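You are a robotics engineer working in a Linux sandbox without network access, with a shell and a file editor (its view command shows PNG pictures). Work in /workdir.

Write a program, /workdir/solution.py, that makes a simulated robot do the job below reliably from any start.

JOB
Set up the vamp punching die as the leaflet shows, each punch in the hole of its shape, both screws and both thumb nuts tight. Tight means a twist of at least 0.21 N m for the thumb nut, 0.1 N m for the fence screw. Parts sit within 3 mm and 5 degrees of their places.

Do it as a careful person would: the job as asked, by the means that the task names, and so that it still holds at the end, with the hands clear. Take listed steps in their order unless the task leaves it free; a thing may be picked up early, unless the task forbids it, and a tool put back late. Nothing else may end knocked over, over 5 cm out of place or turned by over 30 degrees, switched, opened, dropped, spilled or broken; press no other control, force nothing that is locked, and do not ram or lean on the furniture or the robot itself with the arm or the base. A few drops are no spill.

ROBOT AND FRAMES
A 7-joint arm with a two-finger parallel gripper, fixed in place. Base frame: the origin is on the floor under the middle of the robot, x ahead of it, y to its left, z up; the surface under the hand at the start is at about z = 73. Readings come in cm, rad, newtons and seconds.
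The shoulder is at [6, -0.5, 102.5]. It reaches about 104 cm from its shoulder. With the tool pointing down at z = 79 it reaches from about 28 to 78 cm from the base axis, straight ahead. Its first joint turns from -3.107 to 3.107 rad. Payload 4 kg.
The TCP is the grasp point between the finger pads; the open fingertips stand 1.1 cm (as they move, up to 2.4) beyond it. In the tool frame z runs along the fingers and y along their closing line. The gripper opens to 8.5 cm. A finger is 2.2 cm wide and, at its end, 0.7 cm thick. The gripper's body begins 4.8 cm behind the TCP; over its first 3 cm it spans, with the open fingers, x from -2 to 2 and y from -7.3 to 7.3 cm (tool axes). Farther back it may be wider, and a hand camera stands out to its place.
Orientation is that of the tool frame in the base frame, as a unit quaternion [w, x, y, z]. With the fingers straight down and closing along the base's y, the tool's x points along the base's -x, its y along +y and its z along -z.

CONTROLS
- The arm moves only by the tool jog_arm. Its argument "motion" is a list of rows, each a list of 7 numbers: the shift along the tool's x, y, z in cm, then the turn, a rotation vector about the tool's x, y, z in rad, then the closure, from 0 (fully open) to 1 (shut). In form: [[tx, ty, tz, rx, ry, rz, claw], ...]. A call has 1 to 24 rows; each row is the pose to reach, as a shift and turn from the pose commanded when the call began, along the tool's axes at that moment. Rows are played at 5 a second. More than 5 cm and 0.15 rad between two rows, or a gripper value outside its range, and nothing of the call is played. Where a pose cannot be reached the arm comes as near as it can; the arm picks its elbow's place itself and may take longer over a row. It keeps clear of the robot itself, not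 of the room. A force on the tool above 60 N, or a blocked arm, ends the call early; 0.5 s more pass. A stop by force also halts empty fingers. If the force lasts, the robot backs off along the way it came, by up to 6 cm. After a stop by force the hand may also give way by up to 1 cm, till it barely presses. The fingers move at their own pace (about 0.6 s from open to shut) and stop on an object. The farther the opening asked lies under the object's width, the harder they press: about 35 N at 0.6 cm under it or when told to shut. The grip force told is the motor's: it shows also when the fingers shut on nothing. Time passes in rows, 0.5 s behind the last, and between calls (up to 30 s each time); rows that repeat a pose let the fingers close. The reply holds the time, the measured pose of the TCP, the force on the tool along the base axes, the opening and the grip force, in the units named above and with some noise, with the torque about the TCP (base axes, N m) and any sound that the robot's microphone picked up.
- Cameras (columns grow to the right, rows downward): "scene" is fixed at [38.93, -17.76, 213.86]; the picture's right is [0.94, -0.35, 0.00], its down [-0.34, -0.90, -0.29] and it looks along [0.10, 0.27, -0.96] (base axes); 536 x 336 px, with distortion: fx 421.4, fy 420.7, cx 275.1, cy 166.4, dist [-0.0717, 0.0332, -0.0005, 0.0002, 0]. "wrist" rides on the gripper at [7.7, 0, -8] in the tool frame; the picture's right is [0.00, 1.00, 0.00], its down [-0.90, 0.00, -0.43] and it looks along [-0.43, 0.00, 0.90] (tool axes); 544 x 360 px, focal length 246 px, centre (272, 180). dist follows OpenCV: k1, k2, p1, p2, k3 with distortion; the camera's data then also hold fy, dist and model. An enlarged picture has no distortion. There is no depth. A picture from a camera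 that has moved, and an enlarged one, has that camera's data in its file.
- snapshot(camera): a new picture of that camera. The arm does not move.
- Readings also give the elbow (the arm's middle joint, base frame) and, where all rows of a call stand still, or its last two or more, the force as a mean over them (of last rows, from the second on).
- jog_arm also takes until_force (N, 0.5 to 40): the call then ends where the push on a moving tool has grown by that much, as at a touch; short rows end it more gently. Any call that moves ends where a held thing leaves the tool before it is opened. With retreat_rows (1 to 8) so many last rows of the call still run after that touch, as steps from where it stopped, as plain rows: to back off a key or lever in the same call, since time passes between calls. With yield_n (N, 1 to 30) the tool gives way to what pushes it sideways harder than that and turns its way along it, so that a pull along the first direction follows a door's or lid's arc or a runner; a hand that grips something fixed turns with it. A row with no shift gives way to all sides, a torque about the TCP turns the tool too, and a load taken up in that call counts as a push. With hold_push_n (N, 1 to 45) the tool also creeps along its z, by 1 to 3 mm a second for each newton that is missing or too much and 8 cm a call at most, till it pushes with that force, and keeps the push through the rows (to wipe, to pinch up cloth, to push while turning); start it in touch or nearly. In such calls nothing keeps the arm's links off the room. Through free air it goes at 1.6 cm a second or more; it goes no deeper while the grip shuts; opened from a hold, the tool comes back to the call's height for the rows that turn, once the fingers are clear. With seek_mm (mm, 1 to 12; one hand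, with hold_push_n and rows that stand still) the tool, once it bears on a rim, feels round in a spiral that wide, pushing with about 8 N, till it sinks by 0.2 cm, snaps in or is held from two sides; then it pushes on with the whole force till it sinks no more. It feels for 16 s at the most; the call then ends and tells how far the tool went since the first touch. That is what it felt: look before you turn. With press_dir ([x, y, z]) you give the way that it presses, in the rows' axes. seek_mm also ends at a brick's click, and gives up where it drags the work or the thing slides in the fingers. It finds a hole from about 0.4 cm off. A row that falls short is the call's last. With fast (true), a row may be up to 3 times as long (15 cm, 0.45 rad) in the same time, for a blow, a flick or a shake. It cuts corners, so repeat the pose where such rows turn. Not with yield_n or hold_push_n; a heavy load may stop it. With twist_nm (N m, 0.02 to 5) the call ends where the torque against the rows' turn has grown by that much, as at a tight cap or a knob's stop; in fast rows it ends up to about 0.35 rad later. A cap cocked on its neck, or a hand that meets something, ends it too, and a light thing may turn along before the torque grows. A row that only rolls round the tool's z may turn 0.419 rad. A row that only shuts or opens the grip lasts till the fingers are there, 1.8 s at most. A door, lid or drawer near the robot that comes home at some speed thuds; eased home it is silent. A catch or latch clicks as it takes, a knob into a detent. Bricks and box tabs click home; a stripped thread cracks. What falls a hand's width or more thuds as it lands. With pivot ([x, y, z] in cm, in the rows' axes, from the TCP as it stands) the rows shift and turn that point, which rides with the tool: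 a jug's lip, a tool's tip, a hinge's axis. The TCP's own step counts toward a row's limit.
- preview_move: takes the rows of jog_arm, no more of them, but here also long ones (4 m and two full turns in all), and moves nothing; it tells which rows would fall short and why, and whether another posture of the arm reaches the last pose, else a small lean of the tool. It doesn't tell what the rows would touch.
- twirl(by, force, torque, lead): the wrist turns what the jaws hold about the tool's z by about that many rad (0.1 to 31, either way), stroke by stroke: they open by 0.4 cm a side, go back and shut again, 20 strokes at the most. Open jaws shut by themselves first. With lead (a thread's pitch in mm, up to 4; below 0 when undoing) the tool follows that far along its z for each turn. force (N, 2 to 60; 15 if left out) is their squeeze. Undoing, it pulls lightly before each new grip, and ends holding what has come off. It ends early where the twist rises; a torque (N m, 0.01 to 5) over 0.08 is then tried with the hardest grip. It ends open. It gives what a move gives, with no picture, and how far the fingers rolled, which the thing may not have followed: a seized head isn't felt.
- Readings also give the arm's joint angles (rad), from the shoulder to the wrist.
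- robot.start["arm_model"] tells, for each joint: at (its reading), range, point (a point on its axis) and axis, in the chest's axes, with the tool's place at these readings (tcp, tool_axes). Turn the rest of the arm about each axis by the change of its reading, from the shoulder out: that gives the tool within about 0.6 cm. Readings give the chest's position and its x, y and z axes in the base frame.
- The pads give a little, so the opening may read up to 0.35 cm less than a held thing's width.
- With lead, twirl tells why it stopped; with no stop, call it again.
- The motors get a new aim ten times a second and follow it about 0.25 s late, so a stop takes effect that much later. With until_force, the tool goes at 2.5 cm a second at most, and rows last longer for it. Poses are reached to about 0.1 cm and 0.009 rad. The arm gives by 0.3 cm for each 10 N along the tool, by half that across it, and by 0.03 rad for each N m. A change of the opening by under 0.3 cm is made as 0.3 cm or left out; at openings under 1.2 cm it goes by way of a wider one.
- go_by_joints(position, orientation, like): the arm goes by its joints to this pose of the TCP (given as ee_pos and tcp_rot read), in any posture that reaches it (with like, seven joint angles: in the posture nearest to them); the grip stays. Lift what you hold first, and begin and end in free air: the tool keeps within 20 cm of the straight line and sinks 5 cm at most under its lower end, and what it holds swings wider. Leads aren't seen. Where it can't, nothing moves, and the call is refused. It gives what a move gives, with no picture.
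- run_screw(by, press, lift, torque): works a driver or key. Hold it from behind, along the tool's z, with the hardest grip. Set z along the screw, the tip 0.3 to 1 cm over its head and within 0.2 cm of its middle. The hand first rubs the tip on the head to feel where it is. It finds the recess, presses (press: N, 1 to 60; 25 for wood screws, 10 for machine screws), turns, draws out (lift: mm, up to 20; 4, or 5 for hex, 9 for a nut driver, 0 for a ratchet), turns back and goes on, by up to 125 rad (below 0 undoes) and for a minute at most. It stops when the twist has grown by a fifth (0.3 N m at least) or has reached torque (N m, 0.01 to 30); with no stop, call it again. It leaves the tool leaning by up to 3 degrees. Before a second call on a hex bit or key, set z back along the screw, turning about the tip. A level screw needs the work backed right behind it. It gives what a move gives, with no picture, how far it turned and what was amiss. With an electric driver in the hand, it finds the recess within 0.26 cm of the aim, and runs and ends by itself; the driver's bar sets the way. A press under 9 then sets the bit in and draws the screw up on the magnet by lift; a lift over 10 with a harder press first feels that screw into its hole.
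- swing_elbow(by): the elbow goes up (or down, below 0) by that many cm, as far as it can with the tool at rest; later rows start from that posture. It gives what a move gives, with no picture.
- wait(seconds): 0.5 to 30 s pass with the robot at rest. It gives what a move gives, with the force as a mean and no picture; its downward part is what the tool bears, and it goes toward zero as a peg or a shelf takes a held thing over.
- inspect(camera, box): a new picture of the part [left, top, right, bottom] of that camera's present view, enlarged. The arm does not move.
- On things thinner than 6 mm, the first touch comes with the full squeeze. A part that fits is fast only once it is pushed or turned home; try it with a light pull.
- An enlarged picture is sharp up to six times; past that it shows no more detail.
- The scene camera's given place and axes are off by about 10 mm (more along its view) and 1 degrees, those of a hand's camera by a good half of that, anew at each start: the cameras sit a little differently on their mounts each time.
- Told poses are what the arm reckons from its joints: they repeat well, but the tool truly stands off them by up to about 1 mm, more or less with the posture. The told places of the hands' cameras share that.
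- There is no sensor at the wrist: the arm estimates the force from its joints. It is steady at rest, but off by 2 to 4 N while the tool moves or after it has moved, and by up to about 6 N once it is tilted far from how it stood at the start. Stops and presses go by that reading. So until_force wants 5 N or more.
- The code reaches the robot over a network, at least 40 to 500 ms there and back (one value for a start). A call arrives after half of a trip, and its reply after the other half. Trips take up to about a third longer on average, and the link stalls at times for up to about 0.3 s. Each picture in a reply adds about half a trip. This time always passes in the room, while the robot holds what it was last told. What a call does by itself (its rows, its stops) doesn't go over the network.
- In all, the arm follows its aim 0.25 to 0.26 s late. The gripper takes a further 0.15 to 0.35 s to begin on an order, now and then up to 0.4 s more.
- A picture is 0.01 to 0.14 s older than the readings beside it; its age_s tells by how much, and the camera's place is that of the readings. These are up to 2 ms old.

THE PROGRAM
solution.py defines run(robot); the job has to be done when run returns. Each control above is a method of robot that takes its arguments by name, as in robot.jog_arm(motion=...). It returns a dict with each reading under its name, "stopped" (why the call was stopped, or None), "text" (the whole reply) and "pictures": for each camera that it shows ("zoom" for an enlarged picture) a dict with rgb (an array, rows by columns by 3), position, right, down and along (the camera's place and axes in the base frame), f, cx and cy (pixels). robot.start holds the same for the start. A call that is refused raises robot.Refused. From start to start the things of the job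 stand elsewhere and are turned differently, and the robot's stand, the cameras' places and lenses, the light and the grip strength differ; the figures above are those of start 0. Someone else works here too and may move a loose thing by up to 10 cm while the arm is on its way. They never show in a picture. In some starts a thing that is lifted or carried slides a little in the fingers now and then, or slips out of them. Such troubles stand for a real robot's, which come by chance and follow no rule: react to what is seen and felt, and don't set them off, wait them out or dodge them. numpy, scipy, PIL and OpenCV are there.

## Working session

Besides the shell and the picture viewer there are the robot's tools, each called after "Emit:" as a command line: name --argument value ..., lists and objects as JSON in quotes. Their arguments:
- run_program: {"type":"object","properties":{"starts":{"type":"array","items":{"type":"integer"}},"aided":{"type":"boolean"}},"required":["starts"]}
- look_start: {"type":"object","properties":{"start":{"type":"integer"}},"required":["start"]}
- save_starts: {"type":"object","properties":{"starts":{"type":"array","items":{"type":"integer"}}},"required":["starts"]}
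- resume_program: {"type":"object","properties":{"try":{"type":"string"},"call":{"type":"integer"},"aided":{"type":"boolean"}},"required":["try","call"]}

Start 0 reads:
time_s: 0.0
ee_pos: [42.57, 17.32, 105.19]
tcp_rot: [0.0, 0.0, 1.0, 0.0]
force: [0.0, 0.0, 0.0]
moment: [0.0, 0.0, 0.0]
grip_width: 8.51
finger_force: 0.0
joint angles: [-0.017, 0.293, -0.611, 1.55, 0.171, 1.351, 2.531]
elbow: [17.81, -0.91, 142.9]
chest position: [0.01, 0.01, 102.48]
chest axes: [[1.0, -0.0002, 0.0], [0.0002, 1.0, 0.0], [0.0, 0.0, 1.0]]
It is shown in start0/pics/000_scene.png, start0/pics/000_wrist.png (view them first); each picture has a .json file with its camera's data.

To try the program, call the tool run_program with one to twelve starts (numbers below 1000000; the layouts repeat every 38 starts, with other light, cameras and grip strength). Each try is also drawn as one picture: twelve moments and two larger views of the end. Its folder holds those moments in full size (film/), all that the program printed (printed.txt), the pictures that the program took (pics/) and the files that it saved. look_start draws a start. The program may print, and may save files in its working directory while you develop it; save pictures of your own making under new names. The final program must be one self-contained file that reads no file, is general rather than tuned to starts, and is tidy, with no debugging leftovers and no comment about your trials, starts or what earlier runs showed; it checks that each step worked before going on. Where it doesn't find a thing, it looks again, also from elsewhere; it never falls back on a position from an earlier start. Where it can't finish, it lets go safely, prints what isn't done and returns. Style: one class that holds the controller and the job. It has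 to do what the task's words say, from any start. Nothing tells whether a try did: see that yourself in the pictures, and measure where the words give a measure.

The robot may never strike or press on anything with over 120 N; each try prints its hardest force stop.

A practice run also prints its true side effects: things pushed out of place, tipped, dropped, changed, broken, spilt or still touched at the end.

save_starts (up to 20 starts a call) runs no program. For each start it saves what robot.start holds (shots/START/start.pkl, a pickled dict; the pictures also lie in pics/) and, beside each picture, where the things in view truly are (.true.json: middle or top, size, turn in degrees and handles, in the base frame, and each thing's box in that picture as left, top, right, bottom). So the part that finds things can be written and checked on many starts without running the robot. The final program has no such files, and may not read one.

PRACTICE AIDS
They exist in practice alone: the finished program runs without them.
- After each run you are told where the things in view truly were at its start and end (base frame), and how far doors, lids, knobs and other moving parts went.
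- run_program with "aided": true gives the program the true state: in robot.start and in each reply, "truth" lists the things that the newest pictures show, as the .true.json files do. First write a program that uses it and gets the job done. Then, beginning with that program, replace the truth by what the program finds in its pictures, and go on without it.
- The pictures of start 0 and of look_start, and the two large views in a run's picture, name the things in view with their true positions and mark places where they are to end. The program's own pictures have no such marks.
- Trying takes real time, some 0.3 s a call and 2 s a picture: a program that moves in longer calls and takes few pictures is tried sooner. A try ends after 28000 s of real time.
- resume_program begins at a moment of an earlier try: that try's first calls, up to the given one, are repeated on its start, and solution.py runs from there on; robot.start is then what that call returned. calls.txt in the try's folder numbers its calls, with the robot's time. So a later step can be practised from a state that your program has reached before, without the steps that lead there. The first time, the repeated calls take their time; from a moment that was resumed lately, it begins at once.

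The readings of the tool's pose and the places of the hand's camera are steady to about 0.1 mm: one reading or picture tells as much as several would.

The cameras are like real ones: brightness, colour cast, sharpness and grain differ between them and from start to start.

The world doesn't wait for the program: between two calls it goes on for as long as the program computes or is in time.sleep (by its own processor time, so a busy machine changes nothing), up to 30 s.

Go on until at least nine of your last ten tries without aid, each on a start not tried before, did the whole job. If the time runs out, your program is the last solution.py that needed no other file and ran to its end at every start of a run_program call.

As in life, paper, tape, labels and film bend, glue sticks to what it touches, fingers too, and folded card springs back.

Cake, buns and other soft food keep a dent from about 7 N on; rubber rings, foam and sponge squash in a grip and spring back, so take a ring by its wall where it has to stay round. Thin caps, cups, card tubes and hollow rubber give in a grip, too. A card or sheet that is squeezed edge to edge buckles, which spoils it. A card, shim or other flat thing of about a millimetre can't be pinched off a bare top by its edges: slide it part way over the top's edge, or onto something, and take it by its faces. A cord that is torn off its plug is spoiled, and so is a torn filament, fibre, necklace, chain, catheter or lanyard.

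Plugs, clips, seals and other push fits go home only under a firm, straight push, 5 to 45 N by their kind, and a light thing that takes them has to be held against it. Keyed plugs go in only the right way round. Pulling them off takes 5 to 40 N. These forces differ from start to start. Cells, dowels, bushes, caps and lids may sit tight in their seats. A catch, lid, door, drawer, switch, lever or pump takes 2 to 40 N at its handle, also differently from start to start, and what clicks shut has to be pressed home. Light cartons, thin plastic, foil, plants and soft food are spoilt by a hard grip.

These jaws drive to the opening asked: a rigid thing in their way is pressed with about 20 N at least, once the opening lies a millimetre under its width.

```bash
cd /workdir; ls -laR . | head -50; cat start0/pics/*.json; nproc; free -g; python3 -c "import cv2, scipy, numpy; print(cv2.__version__, scipy.__version__, numpy.__version__)"
```

```text
.:
total 16
drwxr-xr-x  4 agent agent 4096 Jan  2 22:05 .
drwxr-xr-x 22 root  root  4096 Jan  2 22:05 ..
drwxr-xr-x  2 agent agent 4096 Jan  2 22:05 pics
drwxr-xr-x  3 agent agent 4096 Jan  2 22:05 start0

./pics:
total 8
drwxr-xr-x 2 agent agent 4096 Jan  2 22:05 .
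drwxr-xr-x 4 agent agent 4096 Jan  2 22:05 ..

./start0:
total 12
drwxr-xr-x 3 agent agent 4096 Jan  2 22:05 .
drwxr-xr-x 4 agent agent 4096 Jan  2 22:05 ..
drwxr-xr-x 2 agent agent 4096 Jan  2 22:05 pics

./start0/pics:
total 652
drwxr-xr-x 2 agent agent   4096 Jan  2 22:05 .
drwxr-xr-x 3 agent agent   4096 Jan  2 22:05 ..
-rw-r--r-- 1 agent agent    275 Jan  1  1970 000_scene.json
-rw-r--r-- 1 agent agent 327163 Jan  1  1970 000_scene.png
-rw-r--r-- 1 agent agent    190 Jan  1  1970 000_wrist.json
-rw-r--r-- 1 agent agent 319729 Jan  1  1970 000_wrist.png
{"position": [38.93, -17.76, 213.86], "right": [0.935, -0.3545, 0.0], "down": [-0.3397, -0.8959, -0.2862], "along": [0.1015, 0.2676, -0.9582], "f": 421.4, "cx": 275.1, "cy": 166.4, "fy": 420.7, "dist": [-0.0717, 0.0332, -0.0005, 0.0002, 0], "model": "radial", "age_s": 0.093}{"position": [34.85, 17.23, 113.13], "right": [0.0011, 1.0, 0.0004], "down": [0.9029, -0.0012, 0.43], "along": [0.43, -0.0001, -0.9029], "f": 245.7, "cx": 272.0, "cy": 180.0, "age_s": 0.047}2
               total        used        free      shared  buff/cache   available
Mem:               3           0           3           0           0           3
Swap:              0           0           0
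4.12.0 1.16.1 2.3.5
```

View /workdir/start0/pics/000_scene.png

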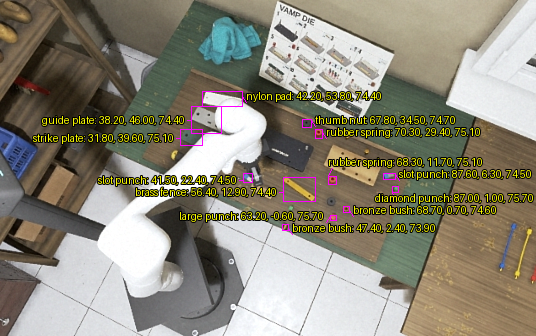

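View /workdir/start0/pics/000_wrist.png

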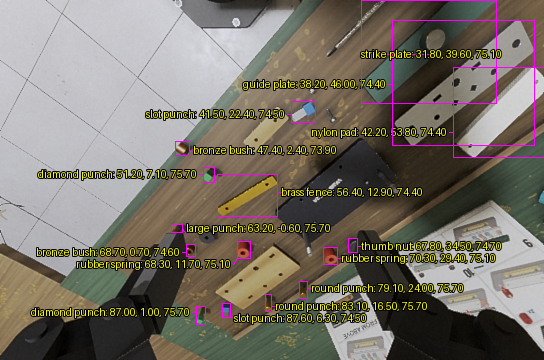

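Emit:
save_starts --starts '[0,1,2,3,4,5,6,7,8,9,10,11,12,13,14,15,16,17,18,19]'

```text
shots/0: start.pkl, pics/000_scene.true.json, pics/000_wrist.true.json
shots/1: start.pkl, pics/000_scene.true.json, pics/000_wrist.true.json
shots/2: start.pkl, pics/000_scene.true.json, pics/000_wrist.true.json
shots/3: start.pkl, pics/000_scene.true.json, pics/000_wrist.true.json
shots/4: start.pkl, pics/000_scene.true.json, pics/000_wrist.true.json
shots/5: start.pkl, pics/000_scene.true.json, pics/000_wrist.true.json
shots/6: start.pkl, pics/000_scene.true.json, pics/000_wrist.true.json
shots/7: start.pkl, pics/000_scene.true.json, pics/000_wrist.true.json
shots/8: start.pkl, pics/000_scene.true.json, pics/000_wrist.true.json
shots/9: start.pkl, pics/000_scene.true.json, pics/000_wrist.true.json
shots/10: start.pkl, pics/000_scene.true.json, pics/000_wrist.true.json
shots/11: start.pkl, pics/000_scene.true.json, pics/000_wrist.true.json
shots/12: start.pkl, pics/000_scene.true.json, pics/000_wrist.true.json
shots/13: start.pkl, pics/000_scene.true.json, pics/000_wrist.true.json
shots/14: start.pkl, pics/000_scene.true.json, pics/000_wrist.true.json
shots/15: start.pkl, pics/000_scene.true.json, pics/000_wrist.true.json
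shots/16: start.pkl, pics/000_scene.true.json, pics/000_wrist.true.json
shots/17: start.pkl, pics/000_scene.true.json, pics/000_wrist.true.json
shots/18: start.pkl, pics/000_scene.true.json, pics/000_wrist.true.json
shots/19: start.pkl, pics/000_scene.true.json, pics/000_wrist.true.json
```

```bash
cd /workdir; ls -R shots | head -30; cat shots/0/pics/*scene*.true.json; echo; cat shots/0/pics/*wrist*.true.json
```

```text
shots:
0
1
10
11
12
13
14
15
16
17
18
19
2
3
4
5
6
7
8
9

shots/0:
pics
start.pkl

shots/0/pics:
000_scene.json
000_scene.png
000_scene.true.json
{"time_s": 0.0, "things": [{"name": "nylon pad", "centre": [42.2, 53.8, 74.4], "size": [13.8, 4.6, 1.0], "yaw": 147.0, "tilt": 0, "foot_top_z": [73.9, 74.9], "box": [202, 91, 242, 106]}, {"name": "brass fence", "centre": [56.4, 12.9, 74.4], "size": [12.4, 1.8, 1.0], "yaw": 123.0, "tilt": 0, "foot_top_z": [73.9, 74.9], "box": [283, 177, 315, 201]}, {"name": "guide plate", "centre": [38.2, 46.0, 74.4], "size": [19.8, 5.6, 1.0], "yaw": -45.0, "tilt": 0, "foot_top_z": [73.9, 74.9], "box": [191, 106, 221, 133]}, {"name": "strike plate", "centre": [31.8, 39.6, 75.1], "size": [19.8, 4.4, 2.4], "yaw": -45.0, "tilt": 0, "foot_top_z": [73.9, 76.3], "box": [180, 129, 202, 145]}, {"name": "round punch", "centre": [83.1, 16.5, 75.7], "size": [1.4, 1.4, 3.7], "yaw": -89.0, "tilt": 0, "foot_top_z": [73.9, 77.6]}, {"name": "round punch", "centre": [79.1, 24.0, 75.7], "size": [1.4, 1.4, 3.7], "yaw": -36.0, "tilt": 0, "foot_top_z": [73.9, 77.6]}, {"name": "diamond punch", "centre": [87.0, 1.0, 75.7], "size": [1.2, 1.2, 3.7], "yaw": 150.0, "tilt": 0, "foot_top_z": [73.9, 77.6], "box": [392, 186, 398, 192]}, {"name": "diamond punch", "centre": [51.2, 7.1, 75.7], "size": [1.2, 1.2, 3.7], "yaw": -129.0, "tilt": 0, "foot_top_z": [73.9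, 77.6]}, {"name": "slot punch", "centre": [41.5, 22.4, 74.5], "size": [1.7, 1.2, 3.7], "yaw": -148.0, "tilt": 90, "foot_top_z": [73.9, 75.1], "box": [243, 173, 252, 182]}, {"name": "slot punch", "centre": [87.6, 6.3, 74.5], "size": [1.7, 1.2, 3.7], "yaw": -98.0, "tilt": 90, "foot_top_z": [73.9, 75.1], "box": [383, 173, 395, 179]}, {"name": "large punch", "centre": [63.2, -0.6, 75.7], "size": [1.7, 1.7, 3.7], "yaw": 4.0, "tilt": 0, "foot_top_z": [73.9, 77.6], "box": [330, 215, 336, 220]}, {"name": "rubber spring", "centre": [70.3, 29.4, 75.1], "size": [2.4, 2.4, 2.4], "yaw": 19.0, "tilt": 0, "foot_top_z": [73.9, 76.3], "box": [315, 129, 322, 138]}, {"name": "bronze bush", "centre": [47.4, 2.4, 73.9], "size": [1.9, 1.9, 1.4], "yaw": 140.0, "tilt": 90, "foot_top_z": [72.6, 75.1], "box": [282, 224, 288, 230]}, {"name": "rubber spring", "centre": [68.3, 11.7, 75.1], "size": [2.4, 2.4, 2.4], "yaw": 59.0, "tilt": 0, "foot_top_z": [73.9, 76.3], "box": [328, 176, 336, 184]}, {"name": "bronze bush", "centre": [68.7, 0.7, 74.6], "size": [1.9, 1.9, 1.4], "yaw": -70.0, "tilt": 0, "foot_top_z": [73.9, 75.3], "box": [343, 206, 349, 212]}, {"name": "thumb nut", "centre": [67.8, 34.5, 74.7], "size": [3.0, 3.0, 1.6], "yaw": 22.0, "tilt": 0, "foot_top_z": [73.9, 75.5], "box": [302, 119, 311, 127]}]}
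{"time_s": 0.0, "things": [{"name": "nylon pad", "centre": [42.2, 53.8, 74.4], "size": [13.8, 4.6, 1.0], "yaw": 147.0, "tilt": 0, "foot_top_z": [73.9, 74.9], "box": [453, 67, 544, 157]}, {"name": "brass fence", "centre": [56.4, 12.9, 74.4], "size": [12.4, 1.8, 1.0], "yaw": 123.0, "tilt": 0, "foot_top_z": [73.9, 74.9], "box": [217, 174, 277, 216]}, {"name": "guide plate", "centre": [38.2, 46.0, 74.4], "size": [19.8, 5.6, 1.0], "yaw": -45.0, "tilt": 0, "foot_top_z": [73.9, 74.9], "box": [392, 20, 534, 145]}, {"name": "strike plate", "centre": [31.8, 39.6, 75.1], "size": [19.8, 4.4, 2.4], "yaw": -45.0, "tilt": 0, "foot_top_z": [73.9, 76.3], "box": [361, 0, 496, 103]}, {"name": "round punch", "centre": [83.1, 16.5, 75.7], "size": [1.4, 1.4, 3.7], "yaw": -89.0, "tilt": 0, "foot_top_z": [73.9, 77.6], "box": [265, 294, 271, 311]}, {"name": "round punch", "centre": [79.1, 24.0, 75.7], "size": [1.4, 1.4, 3.7], "yaw": -36.0, "tilt": 0, "foot_top_z": [73.9, 77.6], "box": [299, 281, 307, 298]}, {"name": "diamond punch", "centre": [87.0, 1.0, 75.7], "size": [1.2, 1.2, 3.7], "yaw": 150.0, "tilt": 0, "foot_top_z": [73.9, 77.6], "box": [196, 306, 205, 324]}, {"name": "diamond punch", "centre": [51.2, 7.1, 75.7], "size": [1.2, 1.2, 3.7], "yaw": -129.0, "tilt": 0, "foot_top_z": [73.9, 77.6], "box": [203, 167, 214, 182]}, {"name": "slot punch", "centre": [41.5, 22.4, 74.5], "size": [1.7, 1.2, 3.7], "yaw": -148.0, "tilt": 90, "foot_top_z": [73.9, 75.1], "box": [291, 101, 315, 122]}, {"name": "slot punch", "centre": [87.6, 6.3, 74.5], "size": [1.7, 1.2, 3.7], "yaw": -98.0, "tilt": 90, "foot_top_z": [73.9, 75.1], "box": [222, 303, 230, 317]}, {"name": "large punch", "centre": [63.2, -0.6, 75.7], "size": [1.7, 1.7, 3.7], "yaw": 4.0, "tilt": 0, "foot_top_z": [73.9, 77.6], "box": [171, 224, 182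, 232]}, {"name": "rubber spring", "centre": [70.3, 29.4, 75.1], "size": [2.4, 2.4, 2.4], "yaw": 19.0, "tilt": 0, "foot_top_z": [73.9, 76.3], "box": [323, 247, 337, 264]}, {"name": "bronze bush", "centre": [47.4, 2.4, 73.9], "size": [1.9, 1.9, 1.4], "yaw": 140.0, "tilt": 90, "foot_top_z": [72.6, 75.1], "box": [175, 141, 189, 155]}, {"name": "rubber spring", "centre": [68.3, 11.7, 75.1], "size": [2.4, 2.4, 2.4], "yaw": 59.0, "tilt": 0, "foot_top_z": [73.9, 76.3], "box": [237, 241, 250, 258]}, {"name": "bronze bush", "centre": [68.7, 0.7, 74.6], "size": [1.9, 1.9, 1.4], "yaw": -70.0, "tilt": 0, "foot_top_z": [73.9, 75.3], "box": [186, 244, 195, 256]}, {"name": "thumb nut", "centre": [67.8, 34.5, 74.7], "size": [3.0, 3.0, 1.6], "yaw": 22.0, "tilt": 0, "foot_top_z": [73.9, 75.5], "box": [348, 238, 357, 252]}]}
```

```bash
cd /workdir; python3 -c "
import pickle
s=pickle.load(open('shots/0/start.pkl','rb'))
for k,v in s.items():
    if k=='pictures':
        for kk,vv in v.items(): print(kk,{a:(b if a!='rgb' else b.shape) for a,b in vv.items()})
    else: print(k,v)
"
```

```text
stopped None
text time_s: 0.0
ee_pos: [42.57, 17.32, 105.19]
tcp_rot: [0.0, 0.0, 1.0, 0.0]
force: [0.0, 0.0, 0.0]
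moment: [0.0, 0.0, 0.0]
grip_width: 8.51
finger_force: 0.0
joint angles: [-0.017, 0.293, -0.611, 1.55, 0.171, 1.351, 2.531]
elbow: [17.81, -0.91, 142.9]
chest position: [0.01, 0.01, 102.48]
chest axes: [[1.0, -0.0002, 0.0], [0.0002, 1.0, 0.0], [0.0, 0.0, 1.0]]
time_s 0.0
ee_pos [42.57, 17.32, 105.19]
tcp_rot [0.0, 0.0, 1.0, 0.0]
force [0.0, 0.0, 0.0]
moment [0.0, 0.0, 0.0]
grip_width 8.51
finger_force 0.0
joint angles [-0.017, 0.293, -0.611, 1.55, 0.171, 1.351, 2.531]
elbow [17.81, -0.91, 142.9]
chest position [0.01, 0.01, 102.48]
chest axes [[1.0, -0.0002, 0.0], [0.0002, 1.0, 0.0], [0.0, 0.0, 1.0]]
scene {'position': array([ 38.93, -17.76, 213.86]), 'right': array([ 0.935 , -0.3545,  0.    ]), 'down': array([-0.3397, -0.8959, -0.2862]), 'along': array([ 0.1015,  0.2676, -0.9582]), 'f': 421.4, 'cx': 275.1, 'cy': 166.4, 'fy': 420.7, 'dist': array([-0.0717,  0.0332, -0.0005,  0.0002,  0.    ]), 'model': 'radial', 'age_s': 0.093, 'rgb': (336, 536, 3)}
wrist {'position': array([ 34.85,  17.23, 113.13]), 'right': array([1.1e-03, 1.0e+00, 4.0e-04]), 'down': array([ 0.9029, -0.0012,  0.43  ]), 'along': array([ 4.300e-01, -1.000e-04, -9.029e-01]), 'f': 245.7, 'cx': 272.0, 'cy': 180.0, 'age_s': 0.047, 'rgb': (360, 544, 3)}
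arm_model {'at': [-0.0171, 0.29374, -0.61156, 1.55038, 0.17104, 1.35141, 2.5302], 'range': [[-3.05433, 3.05433], [-2.19911, 2.19911], [-3.05433, 3.05433], [0.03491, 2.53073], [-3.05433, 3.05433], [-2.04204, 2.04204], [-3.05433, 3.05433]], 'point': [[6.0, 0.0, -12.84], [5.99, -0.54, 0.0], [12.07, -1.28, 20.14], [17.82, -0.86, 40.38], [34.13, 11.36, 35.95], [42.59, 17.31, 33.65], [42.58, 17.32, 16.9]], 'axis': [[0.0, 0.0, 1.0], [0.0171, 0.9999, 0.0], [-0.2895, 0.0049, -0.9572], [-0.5355, 0.828, 0.1663], [-0.7991, -0.5605, 0.2175], [-0.5743, 0.8187, 0.0001], [-0.0001, -0.0001, 1.0]], 'slides': [False, False, False, False, False, False, False], 'tcp': [42.58, 17.33, 2.7], 'tool_axes': [[-1.0, -0.0004, -0.0001], [-0.0004, 1.0, 0.0001], [0.0001, 0.0001, -1.0]]}
```

Emit:
look_start --start 1

```text
time_s: 0.0
ee_pos: [27.55, 36.81, 103.01]
tcp_rot: [0.0, 0.0, 1.0, 0.0]
force: [0.0, 0.0, 0.0]
moment: [0.0, 0.0, 0.0]
grip_width: 8.53
finger_force: 0.0
joint angles: [1.035, 0.3, -0.005, 1.552, 0.002, 1.29, 2.101]
elbow: [12.81, 10.41, 142.7]
chest position: [0.02, -0.0, 102.49]
chest axes: [[1.0, -0.0002, 0.0], [0.0002, 1.0, 0.0], [0.0, 0.0, 1.0]]
pictures: runs/002_start1/pics/000_scene.png, runs/002_start1/pics/000_wrist.png
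```

View /workdir/runs/002_start1/pics/000_scene.png

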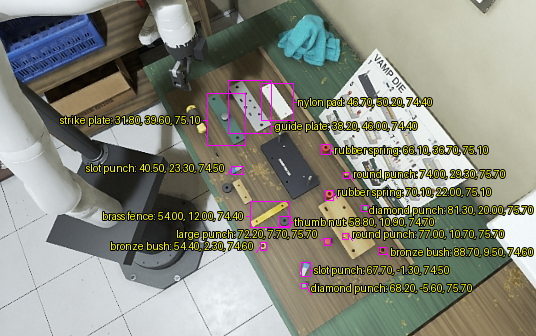

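```bash
cd /workdir; python3 -c "
import pickle,cv2,numpy as np
ims=[]
for i in range(20):
    s=pickle.load(open(f'shots/{i}/start.pkl','rb'))
    ims.append(s['pictures']['scene']['rgb'][:,:,::-1])
    print(i,s['ee_pos'],s['pictures']['scene']['position'],s['pictures']['scene']['along'], s['pictures']['wrist']['f'], s['joint angles'])
for k in range(2):
  cv2.imwrite(f'm{k}.png',np.vstack([np.hstack(ims[k*9+r*3:k*9+r*3+3]) for r in range(3)]))
"
```

```text
0 [42.57, 17.32, 105.19] [ 38.93 -17.76 213.86] [ 0.1015  0.2676 -0.9582] 245.7 [-0.017, 0.293, -0.611, 1.55, 0.171, 1.351, 2.531]
1 [27.55, 36.81, 103.01] [ 58.95  -8.53 176.48] [-0.0735  0.3187 -0.945 ] 245.7 [1.035, 0.3, -0.005, 1.552, 0.002, 1.29, 2.101]
2 [19.25, 41.77, 107.59] [ 25.33  14.09 179.13] [ 0.1715  0.0621 -0.9832] 245.7 [1.265, 0.305, 0.007, 1.396, -0.002, 1.442, 1.883]
3 [21.54, 46.5, 100.84] [ 11.98   8.22 210.38] [ 0.2653  0.1807 -0.9471] 245.7 [1.258, 0.459, 0.023, 1.384, -0.01, 1.297, 1.904]
4 [43.12, 15.85, 108.28] [ 52.61 -12.4  175.31] [ 0.0577  0.2357 -0.9701] 245.7 [-0.333, 0.401, -1.094, 1.461, 0.354, 1.494, 2.388]
5 [46.13, 11.53, 103.18] [ 28.47  25.36 176.56] [ 0.2082  0.1176 -0.971 ] 245.7 [-0.44, 0.49, -1.11, 1.55, 0.445, 1.379, 2.429]
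6 [37.53, 31.14, 98.57] [ 38.37 -14.88 177.67] [ 0.0885  0.2815 -0.9555] 245.7 [0.714, 0.375, -0.087, 1.593, 0.035, 1.173, 2.33]
7 [35.15, 29.61, 102.41] [ 45.79 -10.97 176.39] [ 0.0547  0.2702 -0.9612] 245.7 [0.749, 0.283, -0.054, 1.597, 0.016, 1.264, 2.335]
8 [49.3, -22.85, 100.04] [ 15.03 -64.46 206.84] [ 0.2127  0.284  -0.9349] 245.7 [-0.136, 0.496, 0.569, 1.415, -0.269, 1.307, -2.423]
9 [44.91, 18.01, 103.03] [ 41.5   -5.9  176.63] [-0.0011  0.3377 -0.9412] 245.7 [-0.054, 0.387, -0.702, 1.525, 0.255, 1.321, 2.468]
10 [45.14, 8.91, 103.56] [ 27.07  29.15 176.53] [ 0.2536  0.0282 -0.9669] 245.7 [-0.538, 0.442, -1.117, 1.593, 0.403, 1.361, 2.513]
11 [32.85, 29.58, 103.46] [ 59.38   4.6  177.39] [-0.0966  0.2766 -0.9561] 245.7 [0.733, 0.239, -0.124, 1.623, 0.031, 1.279, 2.283]
12 [22.62, 47.38, 99.4] [ 32.04  14.24 175.11] [ 0.1835  0.1873 -0.965 ] 245.7 [1.25, 0.497, 0.031, 1.368, -0.016, 1.276, 1.925]
13 [43.78, 2.11, 105.0] [  7.51 -47.86 207.33] [ 0.2747  0.2095 -0.9384] 245.7 [2.208, -0.74, 1.382, 1.676, 0.723, 1.62, 2.293]
14 [41.06, 30.74, 100.11] [ 40.12 -25.89 204.88] [ 0.0952  0.3174 -0.9435] 245.7 [0.62, 0.419, -0.147, 1.477, 0.063, 1.251, 2.367]
15 [48.51, 6.4, 99.53] [  3.02 -29.02 173.71] [ 0.3526  0.015  -0.9357] 245.7 [-0.457, 0.485, -0.913, 1.597, 0.396, 1.257, 2.618]
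16 [37.07, -31.58, 103.88] [ -2.22  72.76 151.57] [ 0.405  -0.7423 -0.5339] 245.7 [-0.766, 0.333, 0.042, 1.477, -0.014, 1.332, -2.33]
17 [26.15, -37.8, 106.65] [ 17.61 -86.59 151.9 ] [ 0.2219  0.6793 -0.6995] 245.7 [-1.086, 0.286, -0.002, 1.454, 0.0, 1.403, -2.058]
18 [35.86, 28.77, 103.95] [ 33.75  -8.6  208.92] [ 0.0663  0.2838 -0.9566] 245.7 [0.695, 0.271, -0.093, 1.564, 0.026, 1.307, 2.351]
19 [42.48, -17.52, 107.64] [ 20.23 -50.82 175.32] [ 0.1495  0.3254 -0.9337] 245.7 [-0.054, 0.236, 0.517, 1.515, -0.117, 1.422, -2.566]
```

View /workdir/m0.png

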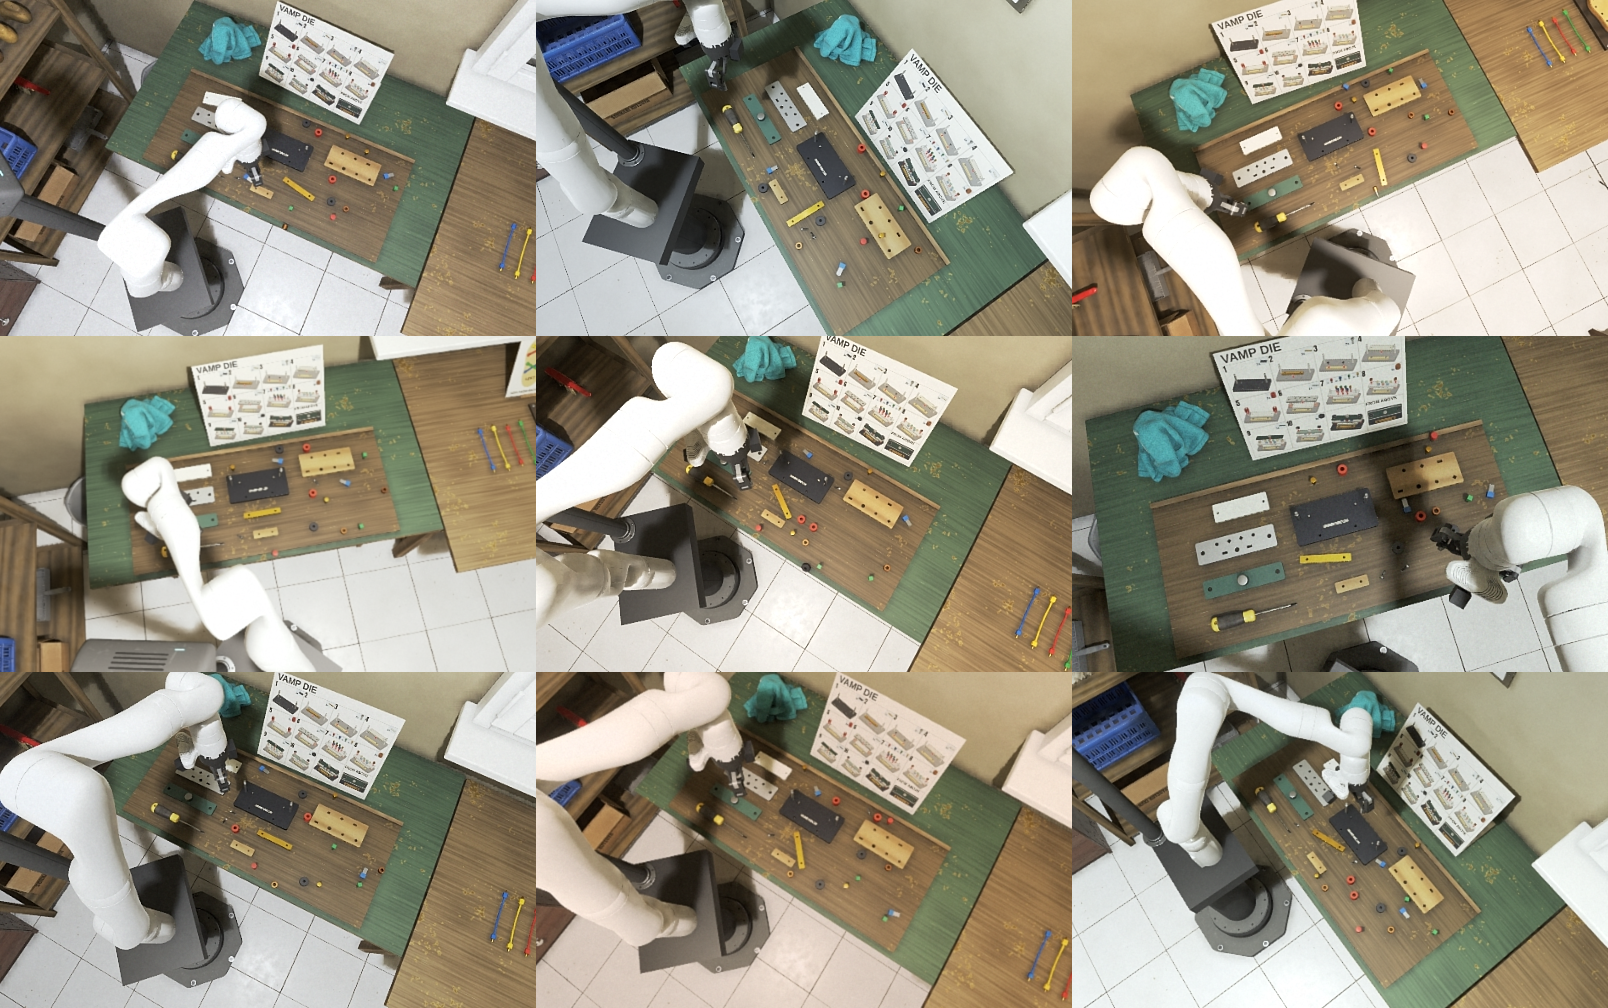

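```bash
cd /workdir; cat > solution.py <<'EOF'
import numpy as np, cv2
from scipy.spatial.transform import Rotation as Rot
def R_of(q): return Rot.from_quat([q[1],q[2],q[3],q[0]]).as_matrix()
def q_of(R):
    x,y,z,w=Rot.from_matrix(R).as_quat(); return [w,x,y,z]
def down(yaw,pitch=0):
    return Rot.from_euler('z',yaw,degrees=True).as_matrix()@np.diag([-1.,1,-1])@Rot.from_euler('y',pitch,degrees=True).as_matrix()
def run(robot):
    import json
    print(json.dumps(robot.start.get('truth'),indent=0)[:100])
    r=robot.inspect(camera='scene',box=[255,0,400,125])
    print(r['text'])
    # look at the leaflet
    R=down(45,-25)
    r=robot.go_by_joints(position=[66,30,103],orientation=q_of(R))
    print(r['text'])
    r=robot.snapshot(camera='wrist')
    print(r['text'])
    for t in r['truth']: print(t)
EOF
```

```text
(no output)
```

Emit:
run_program --starts '[0]' --aided true

```text
start 0: the program ran to its end; ended at 4 s after 3 calls; force stops 0; side effects: none; picture: runs/003_start0/film.png
truly, at the start (base frame, cm): nylon pad middle [42.2, 53.8, 74.4], turned 147.0 degrees; brass fence middle [56.4, 12.9, 74.4], turned 123.0 degrees; guide plate middle [38.2, 46.0, 74.4], turned -45.0 degrees; strike plate middle [31.8, 39.6, 75.1], turned -45.0 degrees; round punch middle [83.1, 16.5, 75.7], turned -89.0 degrees; round punch middle [79.1, 24.0, 75.7], turned -36.0 degrees; diamond punch middle [87.0, 1.0, 75.7], turned 150.0 degrees; diamond punch middle [51.2, 7.1, 75.7], turned -129.0 degrees; slot punch middle [41.5, 22.4, 74.5], turned -148.0 degrees; slot punch middle [87.6, 6.3, 74.5], turned -98.0 degrees; large punch middle [63.2, -0.6, 75.7], turned 4.0 degrees; rubber spring middle [70.3, 29.4, 75.1], turned 19.0 degrees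; bronze bush middle [47.4, 2.4, 73.9], turned 140.0 degrees; rubber spring middle [68.3, 11.7, 75.1], turned 59.0 degrees; bronze bush middle [68.7, 0.7, 74.6], turned -70.0 degrees; thumb nut middle [67.8, 34.5, 74.7], turned 22.0 degrees
truly, at the end (base frame, cm): nylon pad middle [42.2, 53.8, 74.4], turned 147.0 degrees; brass fence middle [56.4, 12.9, 74.4], turned 123.0 degrees; guide plate middle [38.2, 46.0, 74.4], turned -45.0 degrees; strike plate middle [31.8, 39.6, 75.1], turned -45.0 degrees; round punch middle [83.1, 16.5, 75.7], turned -89.0 degrees; round punch middle [79.1, 24.0, 75.7], turned -36.0 degrees; diamond punch middle [87.0, 1.0, 75.7], turned 150.0 degrees; slot punch middle [41.5, 22.4, 74.5], turned -148.0 degrees; slot punch middle [87.6, 6.3, 74.5], turned -98.0 degrees; large punch middle [63.2, -0.6, 75.7], turned 4.0 degrees; rubber spring middle [70.3, 29.4, 75.1], turned 19.0 degrees; rubber spring middle [68.3, 11.7, 75.1], turned 59.0 degrees; bronze bush middle [68.7, 0.7, 74.6], turned -70.0 degrees; thumb nut middle [67.8, 34.5, 74.7], turned 22.0 degrees; thumb nut middle [65.1, 4.8, 74.7], turned 30.0 degrees; die base middle [56.2, 28.6, 78.2], turned -45.0 degrees
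cx and cy of its own
time_s: 3.9
ee_pos: [65.99, 30.0, 102.99]
tcp_rot: [0.199, -0.372, 0.903, 0.084]
force: [-1.4, 1.3, 0.3]
moment: [-0.31, -0.26, -0.1]
grip_width: 8.51
finger_force: 0.0
joint angles: [-0.131, 1.065, -1.592, 1.126, 1.225, 1.379, 2.873]
elbow: [41.98, -5.89, 123.4]
chest position: [0.01, 0.01, 102.48]
chest axes: [[1.0, 0.0, 0.0], [0.0, 1.0, 0.0], [0.0, 0.0, 1.0]]
taken
{'name': 'nylon pad', 'centre': [42.2, 53.8, 74.4], 'size': [13.8, 4.6, 1.0], 'yaw': 147.0, 'tilt': 0, 'foot_top_z': [73.9, 74.9]}
{'name': 'brass fence', 'centre': [56.4, 12.9, 74.4], 'size': [12.4, 1.8, 1.0], 'yaw': 123.0, 'tilt': 0, 'foot_top_z': [73.9, 74.9]}
{'name': 'guide plate', 'centre': [38.2, 46.0, 74.4], 'size': [19.8, 5.6, 1.0], 'yaw': -45.0, 'tilt': 0, 'foot_top_z': [73.9, 74.9]}
{'name': 'strike plate', 'centre': [31.8, 39.6, 75.1], 'size': [19.8, 4.4, 2.4], 'yaw': -45.0, 'tilt': 0, 'foot_top_z': [73.9, 76.3]}
{'name': 'round punch', 'centre': [83.1, 16.5, 75.7], 'size': [1.4, 1.4, 3.7], 'yaw': -89.0, 'tilt': 0, 'foot_top_z': [73.9, 77.6]}
{'name': 'round punch', 'centre': [79.1, 24.0, 75.7], 'size': [1.4, 1.4, 3.7], 'yaw': -36.0, 'tilt': 0, 'foot_top_z': [73.9, 77.6]}
{'name': 'diamond punch', 'centre': [87.0, 1.0, 75.7], 'size': [1.2, 1.2, 3.7], 'yaw': 150.0, 'tilt': 0, 'foot_top_z': [73.9, 77.6]}
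{'name': 'slot punch', 'centre': [41.5, 22.4, 74.5], 'size': [1.7, 1.2, 3.7], 'yaw': -148.0, 'tilt': 90, 'foot_top_z': [73.9, 75.1]}
{'name': 'slot punch', 'centre': [87.6, 6.3, 74.5], 'size': [1.7, 1.2, 3.7], 'yaw': -98.0, 'tilt': 90, 'foot_top_z': [73.9, 75.1]}
{'name': 'large punch', 'centre': [63.2, -0.6, 75.7], 'size': [1.7, 1.7, 3.7], 'yaw': 4.0, 'tilt': 0, 'foot_top_z': [73.9, 77.6]}
{'name': 'rubber spring', 'centre': [70.3, 29.4, 75.1], 'size': [2.4, 2.4, 2.4], 'yaw': 19.0, 'tilt': 0, 'foot_top_z': [73.9, 76.3]}
{'name': 'bronze bush', 'centre': [47.4, 2.4, 73.9], 'size': [1.9, 1.9, 1.4], 'yaw': 140.0, 'tilt': 90, 'foot_top_z': [72.6, 75.1]}
{'name': 'rubber spring', 'centre': [68.3, 11.7, 75.1], 'size': [2.4, 2.4, 2.4], 'yaw': 59.0, 'tilt': 0, 'foot_top_z': [73.9, 76.3]}
{'name': 'bronze bush', 'centre': [68.7, 0.7, 74.6], 'size': [1.9, 1.9, 1.4], 'yaw': -70.0, 'tilt': 0, 'foot_top_z': [73.9, 75.3]}
{'name': 'thumb nut', 'centre': [67.8, 34.5, 74.7], 'size': [3.0, 3.0, 1.6], 'yaw': 22.0, 'tilt': 0, 'foot_top_z': [73.9, 75.5]}
{'name': 'thumb nut', 'centre': [65.1, 4.8, 74.7], 'size': [3.0, 3.0, 1.6], 'yaw': 30.0, 'tilt': 0, 'foot_top_z': [73.9, 75.5]}
```

```bash
cd /workdir; ls -R runs/003_start0; cat runs/003_start0/calls.txt; cat runs/003_start0/printed.txt | head -30
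```

```text
runs/003_start0:
calls.txt
film
film.png
pics
printed.txt
solution.py

runs/003_start0/film:
00_0s.png
01_0s.png
02_0s.png
03_0s.png
04_0s.png
05_0s.png
06_4s.png
07_4s.png
08_4s.png
09_4s.png
10_4s.png
11_4s.png

runs/003_start0/pics:
000_scene.json
000_scene.png
000_wrist.json
000_wrist.png
001_zoom.json
001_zoom.png
003_wrist.json
003_wrist.png
1 0.1 s inspect
2 3.9 s go_by_joints
3 4.0 s snapshot
[
{
"name": "nylon pad",
"centre": [
42.2,
53.8,
74.4
],
"size": [
13.8,
4.6,
1.0
],
"yaw": 147.0,
"
2.60 times; it has an f, cx and cy of its own
time_s: 3.9
ee_pos: [65.99, 30.0, 102.99]
tcp_rot: [0.199, -0.372, 0.903, 0.084]
force: [-1.4, 1.3, 0.3]
moment: [-0.31, -0.26, -0.1]
grip_width: 8.51
finger_force: 0.0
joint angles: [-0.131, 1.065, -1.592, 1.126, 1.225, 1.379, 2.873]
elbow: [41.98, -5.89, 123.4]
chest position: [0.01, 0.01, 102.48]
chest axes: [[1.0, 0.0, 0.0], [0.0, 1.0, 0.0], [0.0, 0.0, 1.0]]
taken
{'name': 'nylon pad', 'centre': [42.2, 53.8, 74.4], 'size': [13.8, 4.6, 1.0], 'yaw': 147.0, 'tilt': 0, 'foot_top_z': [73.9, 74.9]}
{'name': 'brass fence', 'centre': [56.4, 12.9, 74.4], 'size': [12.4, 1.8, 1.0], 'yaw': 123.0, 'tilt': 0, 'foot_top_z': [73.9, 74.9]}
```

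View /workdir/runs/003_start0/film.png

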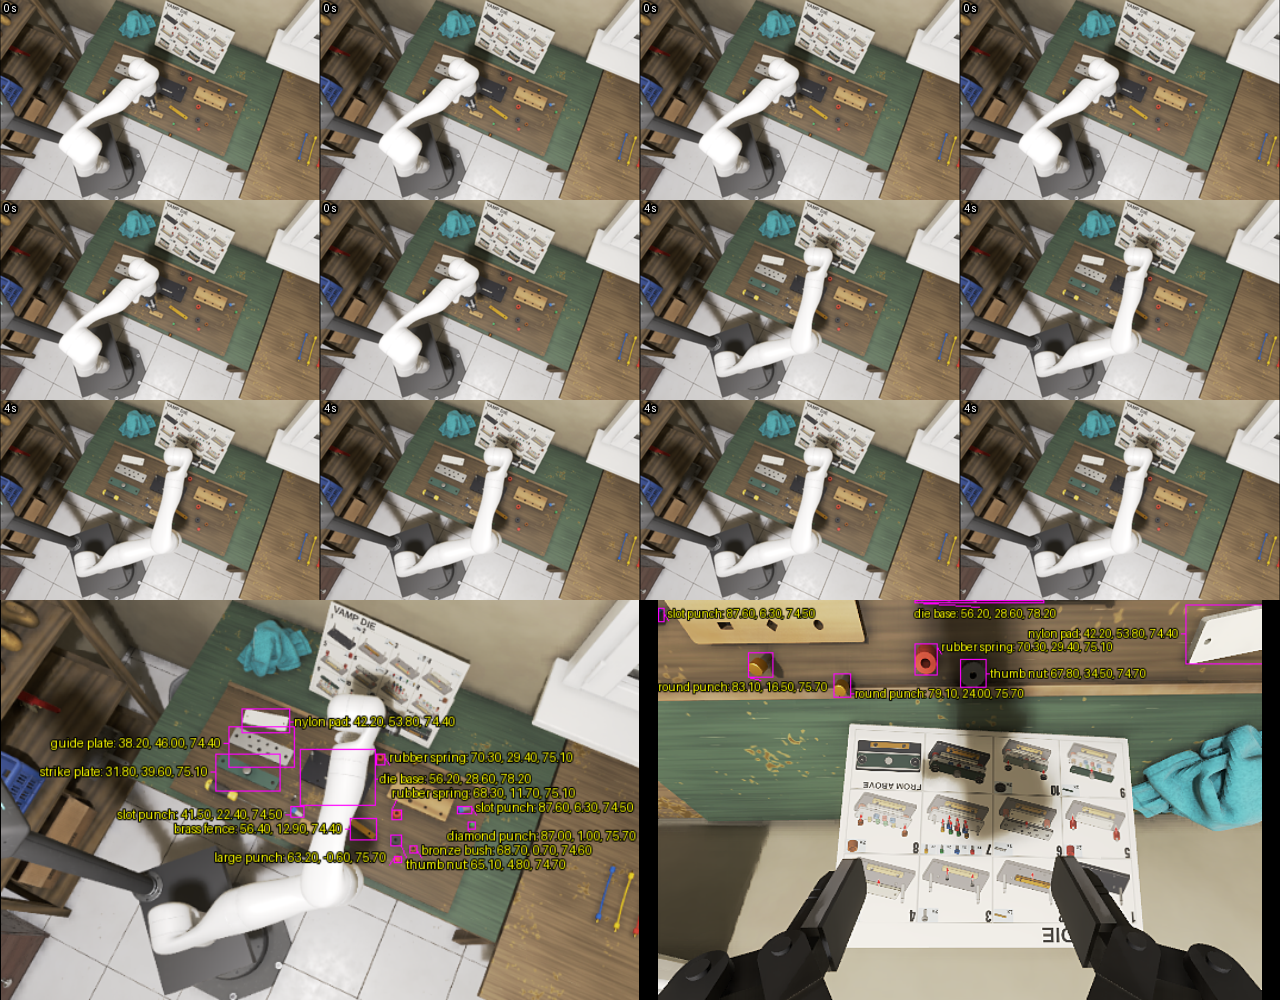

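```bash
cd /workdir; cat > solution.py <<'EOF'
import numpy as np, cv2
from scipy.spatial.transform import Rotation as Rot
def R_of(q): return Rot.from_quat([q[1],q[2],q[3],q[0]]).as_matrix()
def q_of(R):
    x,y,z,w=Rot.from_matrix(R).as_quat(); return [w,x,y,z]
def down(yaw,pitch=0):
    return Rot.from_euler('z',yaw,degrees=True).as_matrix()@np.diag([-1.,1,-1])@Rot.from_euler('y',pitch,degrees=True).as_matrix()
def run(robot):
    R=down(45,-50)
    r=robot.go_by_joints(position=[66,35,101],orientation=q_of(R))
    r=robot.snapshot(camera='wrist')
    for j in range(3):
      for i in range(3):
        r=robot.inspect(camera='wrist',box=[150+i*120,10+j*80,150+i*120+140,10+j*80+93])
    print(r['text'])
EOF
```

```text
(no output)
```

Emit:
run_program --starts '[0]'

```text
start 0: the program ran to its end; ended at 5 s after 11 calls; force stops 0; side effects: none; picture: runs/004_start0/film.png
truly, at the start (base frame, cm): nylon pad middle [42.2, 53.8, 74.4], turned 147.0 degrees; brass fence middle [56.4, 12.9, 74.4], turned 123.0 degrees; guide plate middle [38.2, 46.0, 74.4], turned -45.0 degrees; strike plate middle [31.8, 39.6, 75.1], turned -45.0 degrees; round punch middle [83.1, 16.5, 75.7], turned -89.0 degrees; round punch middle [79.1, 24.0, 75.7], turned -36.0 degrees; diamond punch middle [87.0, 1.0, 75.7], turned 150.0 degrees; diamond punch middle [51.2, 7.1, 75.7], turned -129.0 degrees; slot punch middle [41.5, 22.4, 74.5], turned -148.0 degrees; slot punch middle [87.6, 6.3, 74.5], turned -98.0 degrees; large punch middle [63.2, -0.6, 75.7], turned 4.0 degrees; rubber spring middle [70.3, 29.4, 75.1], turned 19.0 degrees; bronze bush middle [47.4, 2.4, 73.9], turned 140.0 degrees; rubber spring middle [68.3, 11.7, 75.1], turned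 59.0 degrees; bronze bush middle [68.7, 0.7, 74.6], turned -70.0 degrees; thumb nut middle [67.8, 34.5, 74.7], turned 22.0 degrees
truly, at the end (base frame, cm): nylon pad middle [42.2, 53.8, 74.4], turned 147.0 degrees; brass fence middle [56.4, 12.9, 74.4], turned 123.0 degrees; guide plate middle [38.2, 46.0, 74.4], turned -45.0 degrees; strike plate middle [31.8, 39.6, 75.1], turned -45.0 degrees; diamond punch middle [87.0, 1.0, 75.7], turned 150.0 degrees; slot punch middle [87.6, 6.3, 74.5], turned -98.0 degrees; large punch middle [63.2, -0.6, 75.7], turned 4.0 degrees; rubber spring middle [70.3, 29.4, 75.1], turned 19.0 degrees; bronze bush middle [47.4, 2.4, 73.9], turned 140.0 degrees; rubber spring middle [68.3, 11.7, 75.1], turned 59.0 degrees; bronze bush middle [68.7, 0.7, 74.6], turned -70.0 degrees; thumb nut middle [67.8, 34.5, 74.7], turned 22.0 degrees; thumb nut middle [65.1, 4.8, 74.7], turned 30.0 degrees; die leaflet middle [79.4, 49.9, 86.3], turned -50.0 degrees; die base middle [56.2, 28.6, 78.2], turned -45.0 degrees; die job board middle [53.4, 25.8, 74.0], turned -45.0 degrees
3.87 times; it has an f, cx and cy of its own
```

```bash
cd /workdir; ls runs/004_start0/pics; python3 -c "
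import cv2,numpy as np,glob
f=sorted(glob.glob('runs/004_start0/pics/*zoom.png'))
ims=[cv2.imread(x) for x in f]; print(ims[0].shape)
m=np.vstack([np.hstack(ims[r*3:r*3+3]) for r in range(3)])
cv2.imwrite('m0.png',m[::-1,::-1])
"
```

```text
000_scene.json
000_scene.png
000_wrist.json
000_wrist.png
002_wrist.json
002_wrist.png
003_zoom.json
003_zoom.png
004_zoom.json
004_zoom.png
005_zoom.json
005_zoom.png
006_zoom.json
006_zoom.png
007_zoom.json
007_zoom.png
008_zoom.json
008_zoom.png
009_zoom.json
009_zoom.png
010_zoom.json
010_zoom.png
011_zoom.json
011_zoom.png
(360, 544, 3)
```

View /workdir/m0.png

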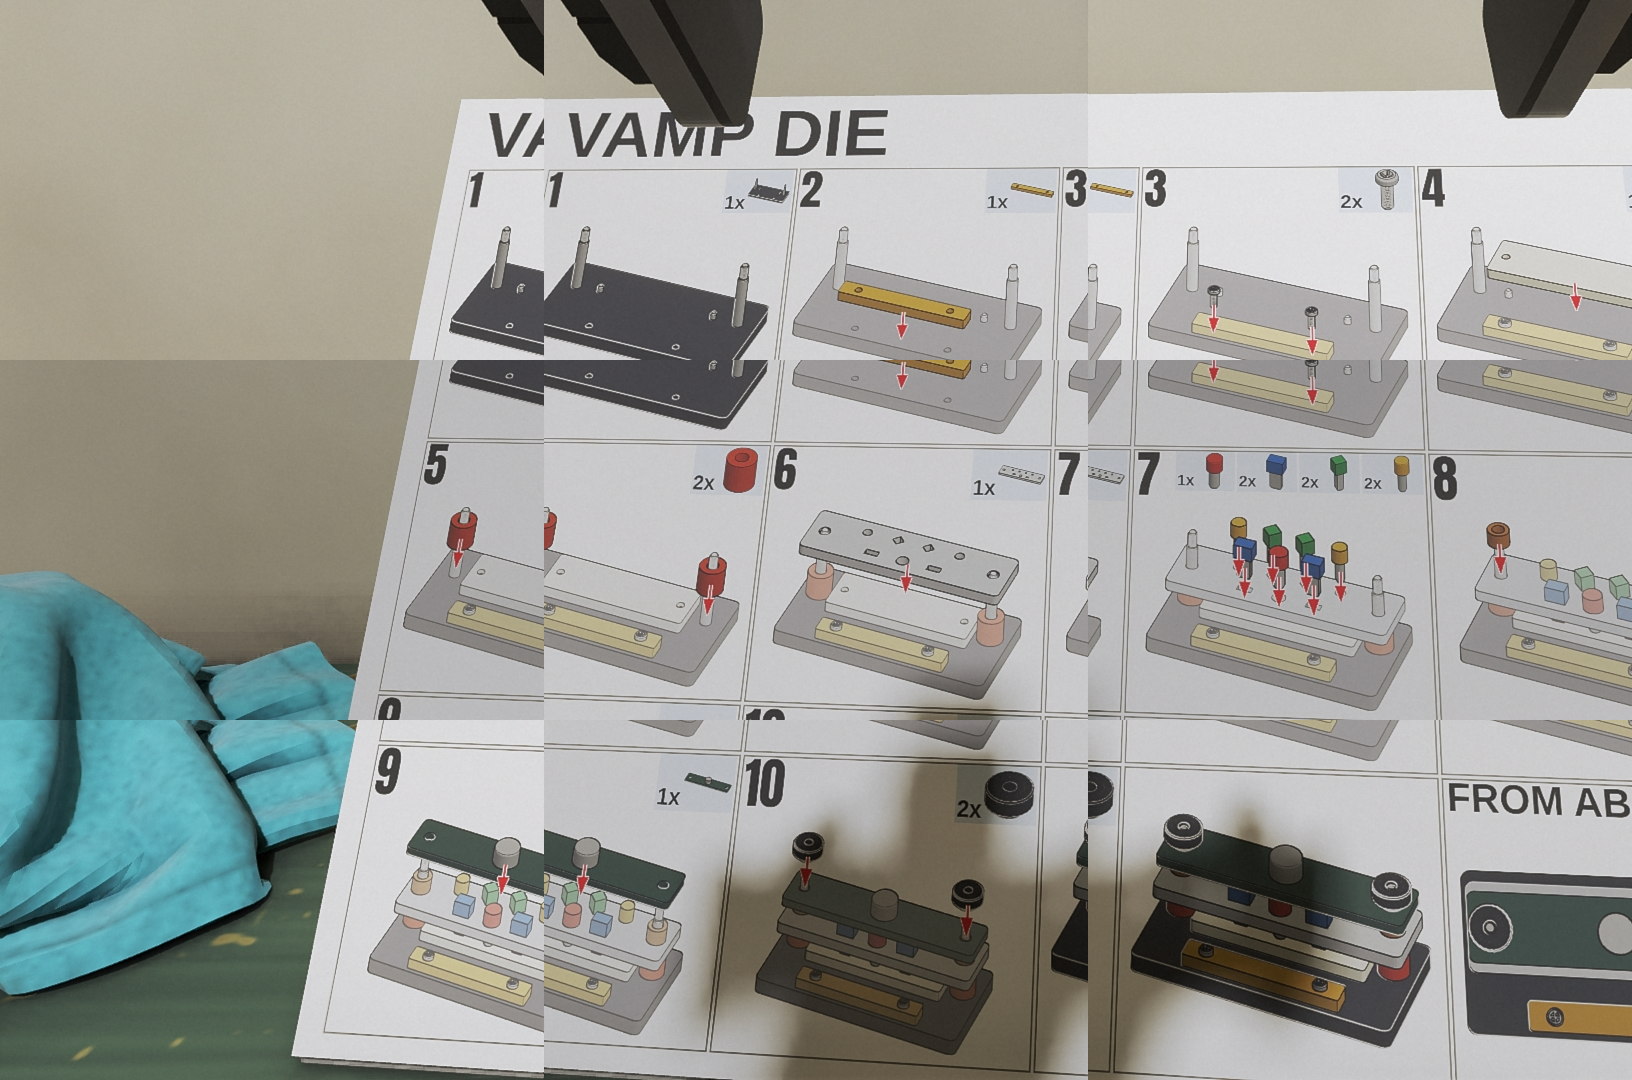

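```bash
cd /workdir; cat > solution.py <<'EOF'
import numpy as np, cv2, json
from scipy.spatial.transform import Rotation as Rot
def R_of(q): return Rot.from_quat([q[1],q[2],q[3],q[0]]).as_matrix()
def q_of(R):
    x,y,z,w=Rot.from_matrix(R).as_quat(); return [w,x,y,z]
def down(yaw,pitch=0):
    return Rot.from_euler('z',yaw,degrees=True).as_matrix()@np.diag([-1.,1,-1])@Rot.from_euler('y',pitch,degrees=True).as_matrix()
def run(robot):
    R=down(45,-50)
    r=robot.go_by_joints(position=[66,35,101],orientation=q_of(R))
    for b in ([100,20,220,100],[100,90,220,170],[100,150,220,230],[190,100,280,160]):
        r=robot.inspect(camera='wrist',box=b)
    seen={}
    u=np.array([1,-1,0])/2**.5; v=np.array([1,1,0])/2**.5
    c=np.array([53.4,25.8,0])
    for a,b in [(-22,5),(-22,-10),(0,5),(0,-12),(22,5),(22,-10)]:
        R=down(45,25.5)
        cam=c+a*u+b*v+np.array([0,0,98.])
        p=cam-R@np.array([7.7,0,-8])
        r=robot.go_by_joints(position=list(p),orientation=q_of(R))
        r=robot.snapshot(camera='wrist')
        for t in r['truth']: seen[json.dumps({k:v for k,v in t.items() if k!='box'})]=1
    for s in sorted(seen): print(s)
EOF
```

```text
(no output)
```

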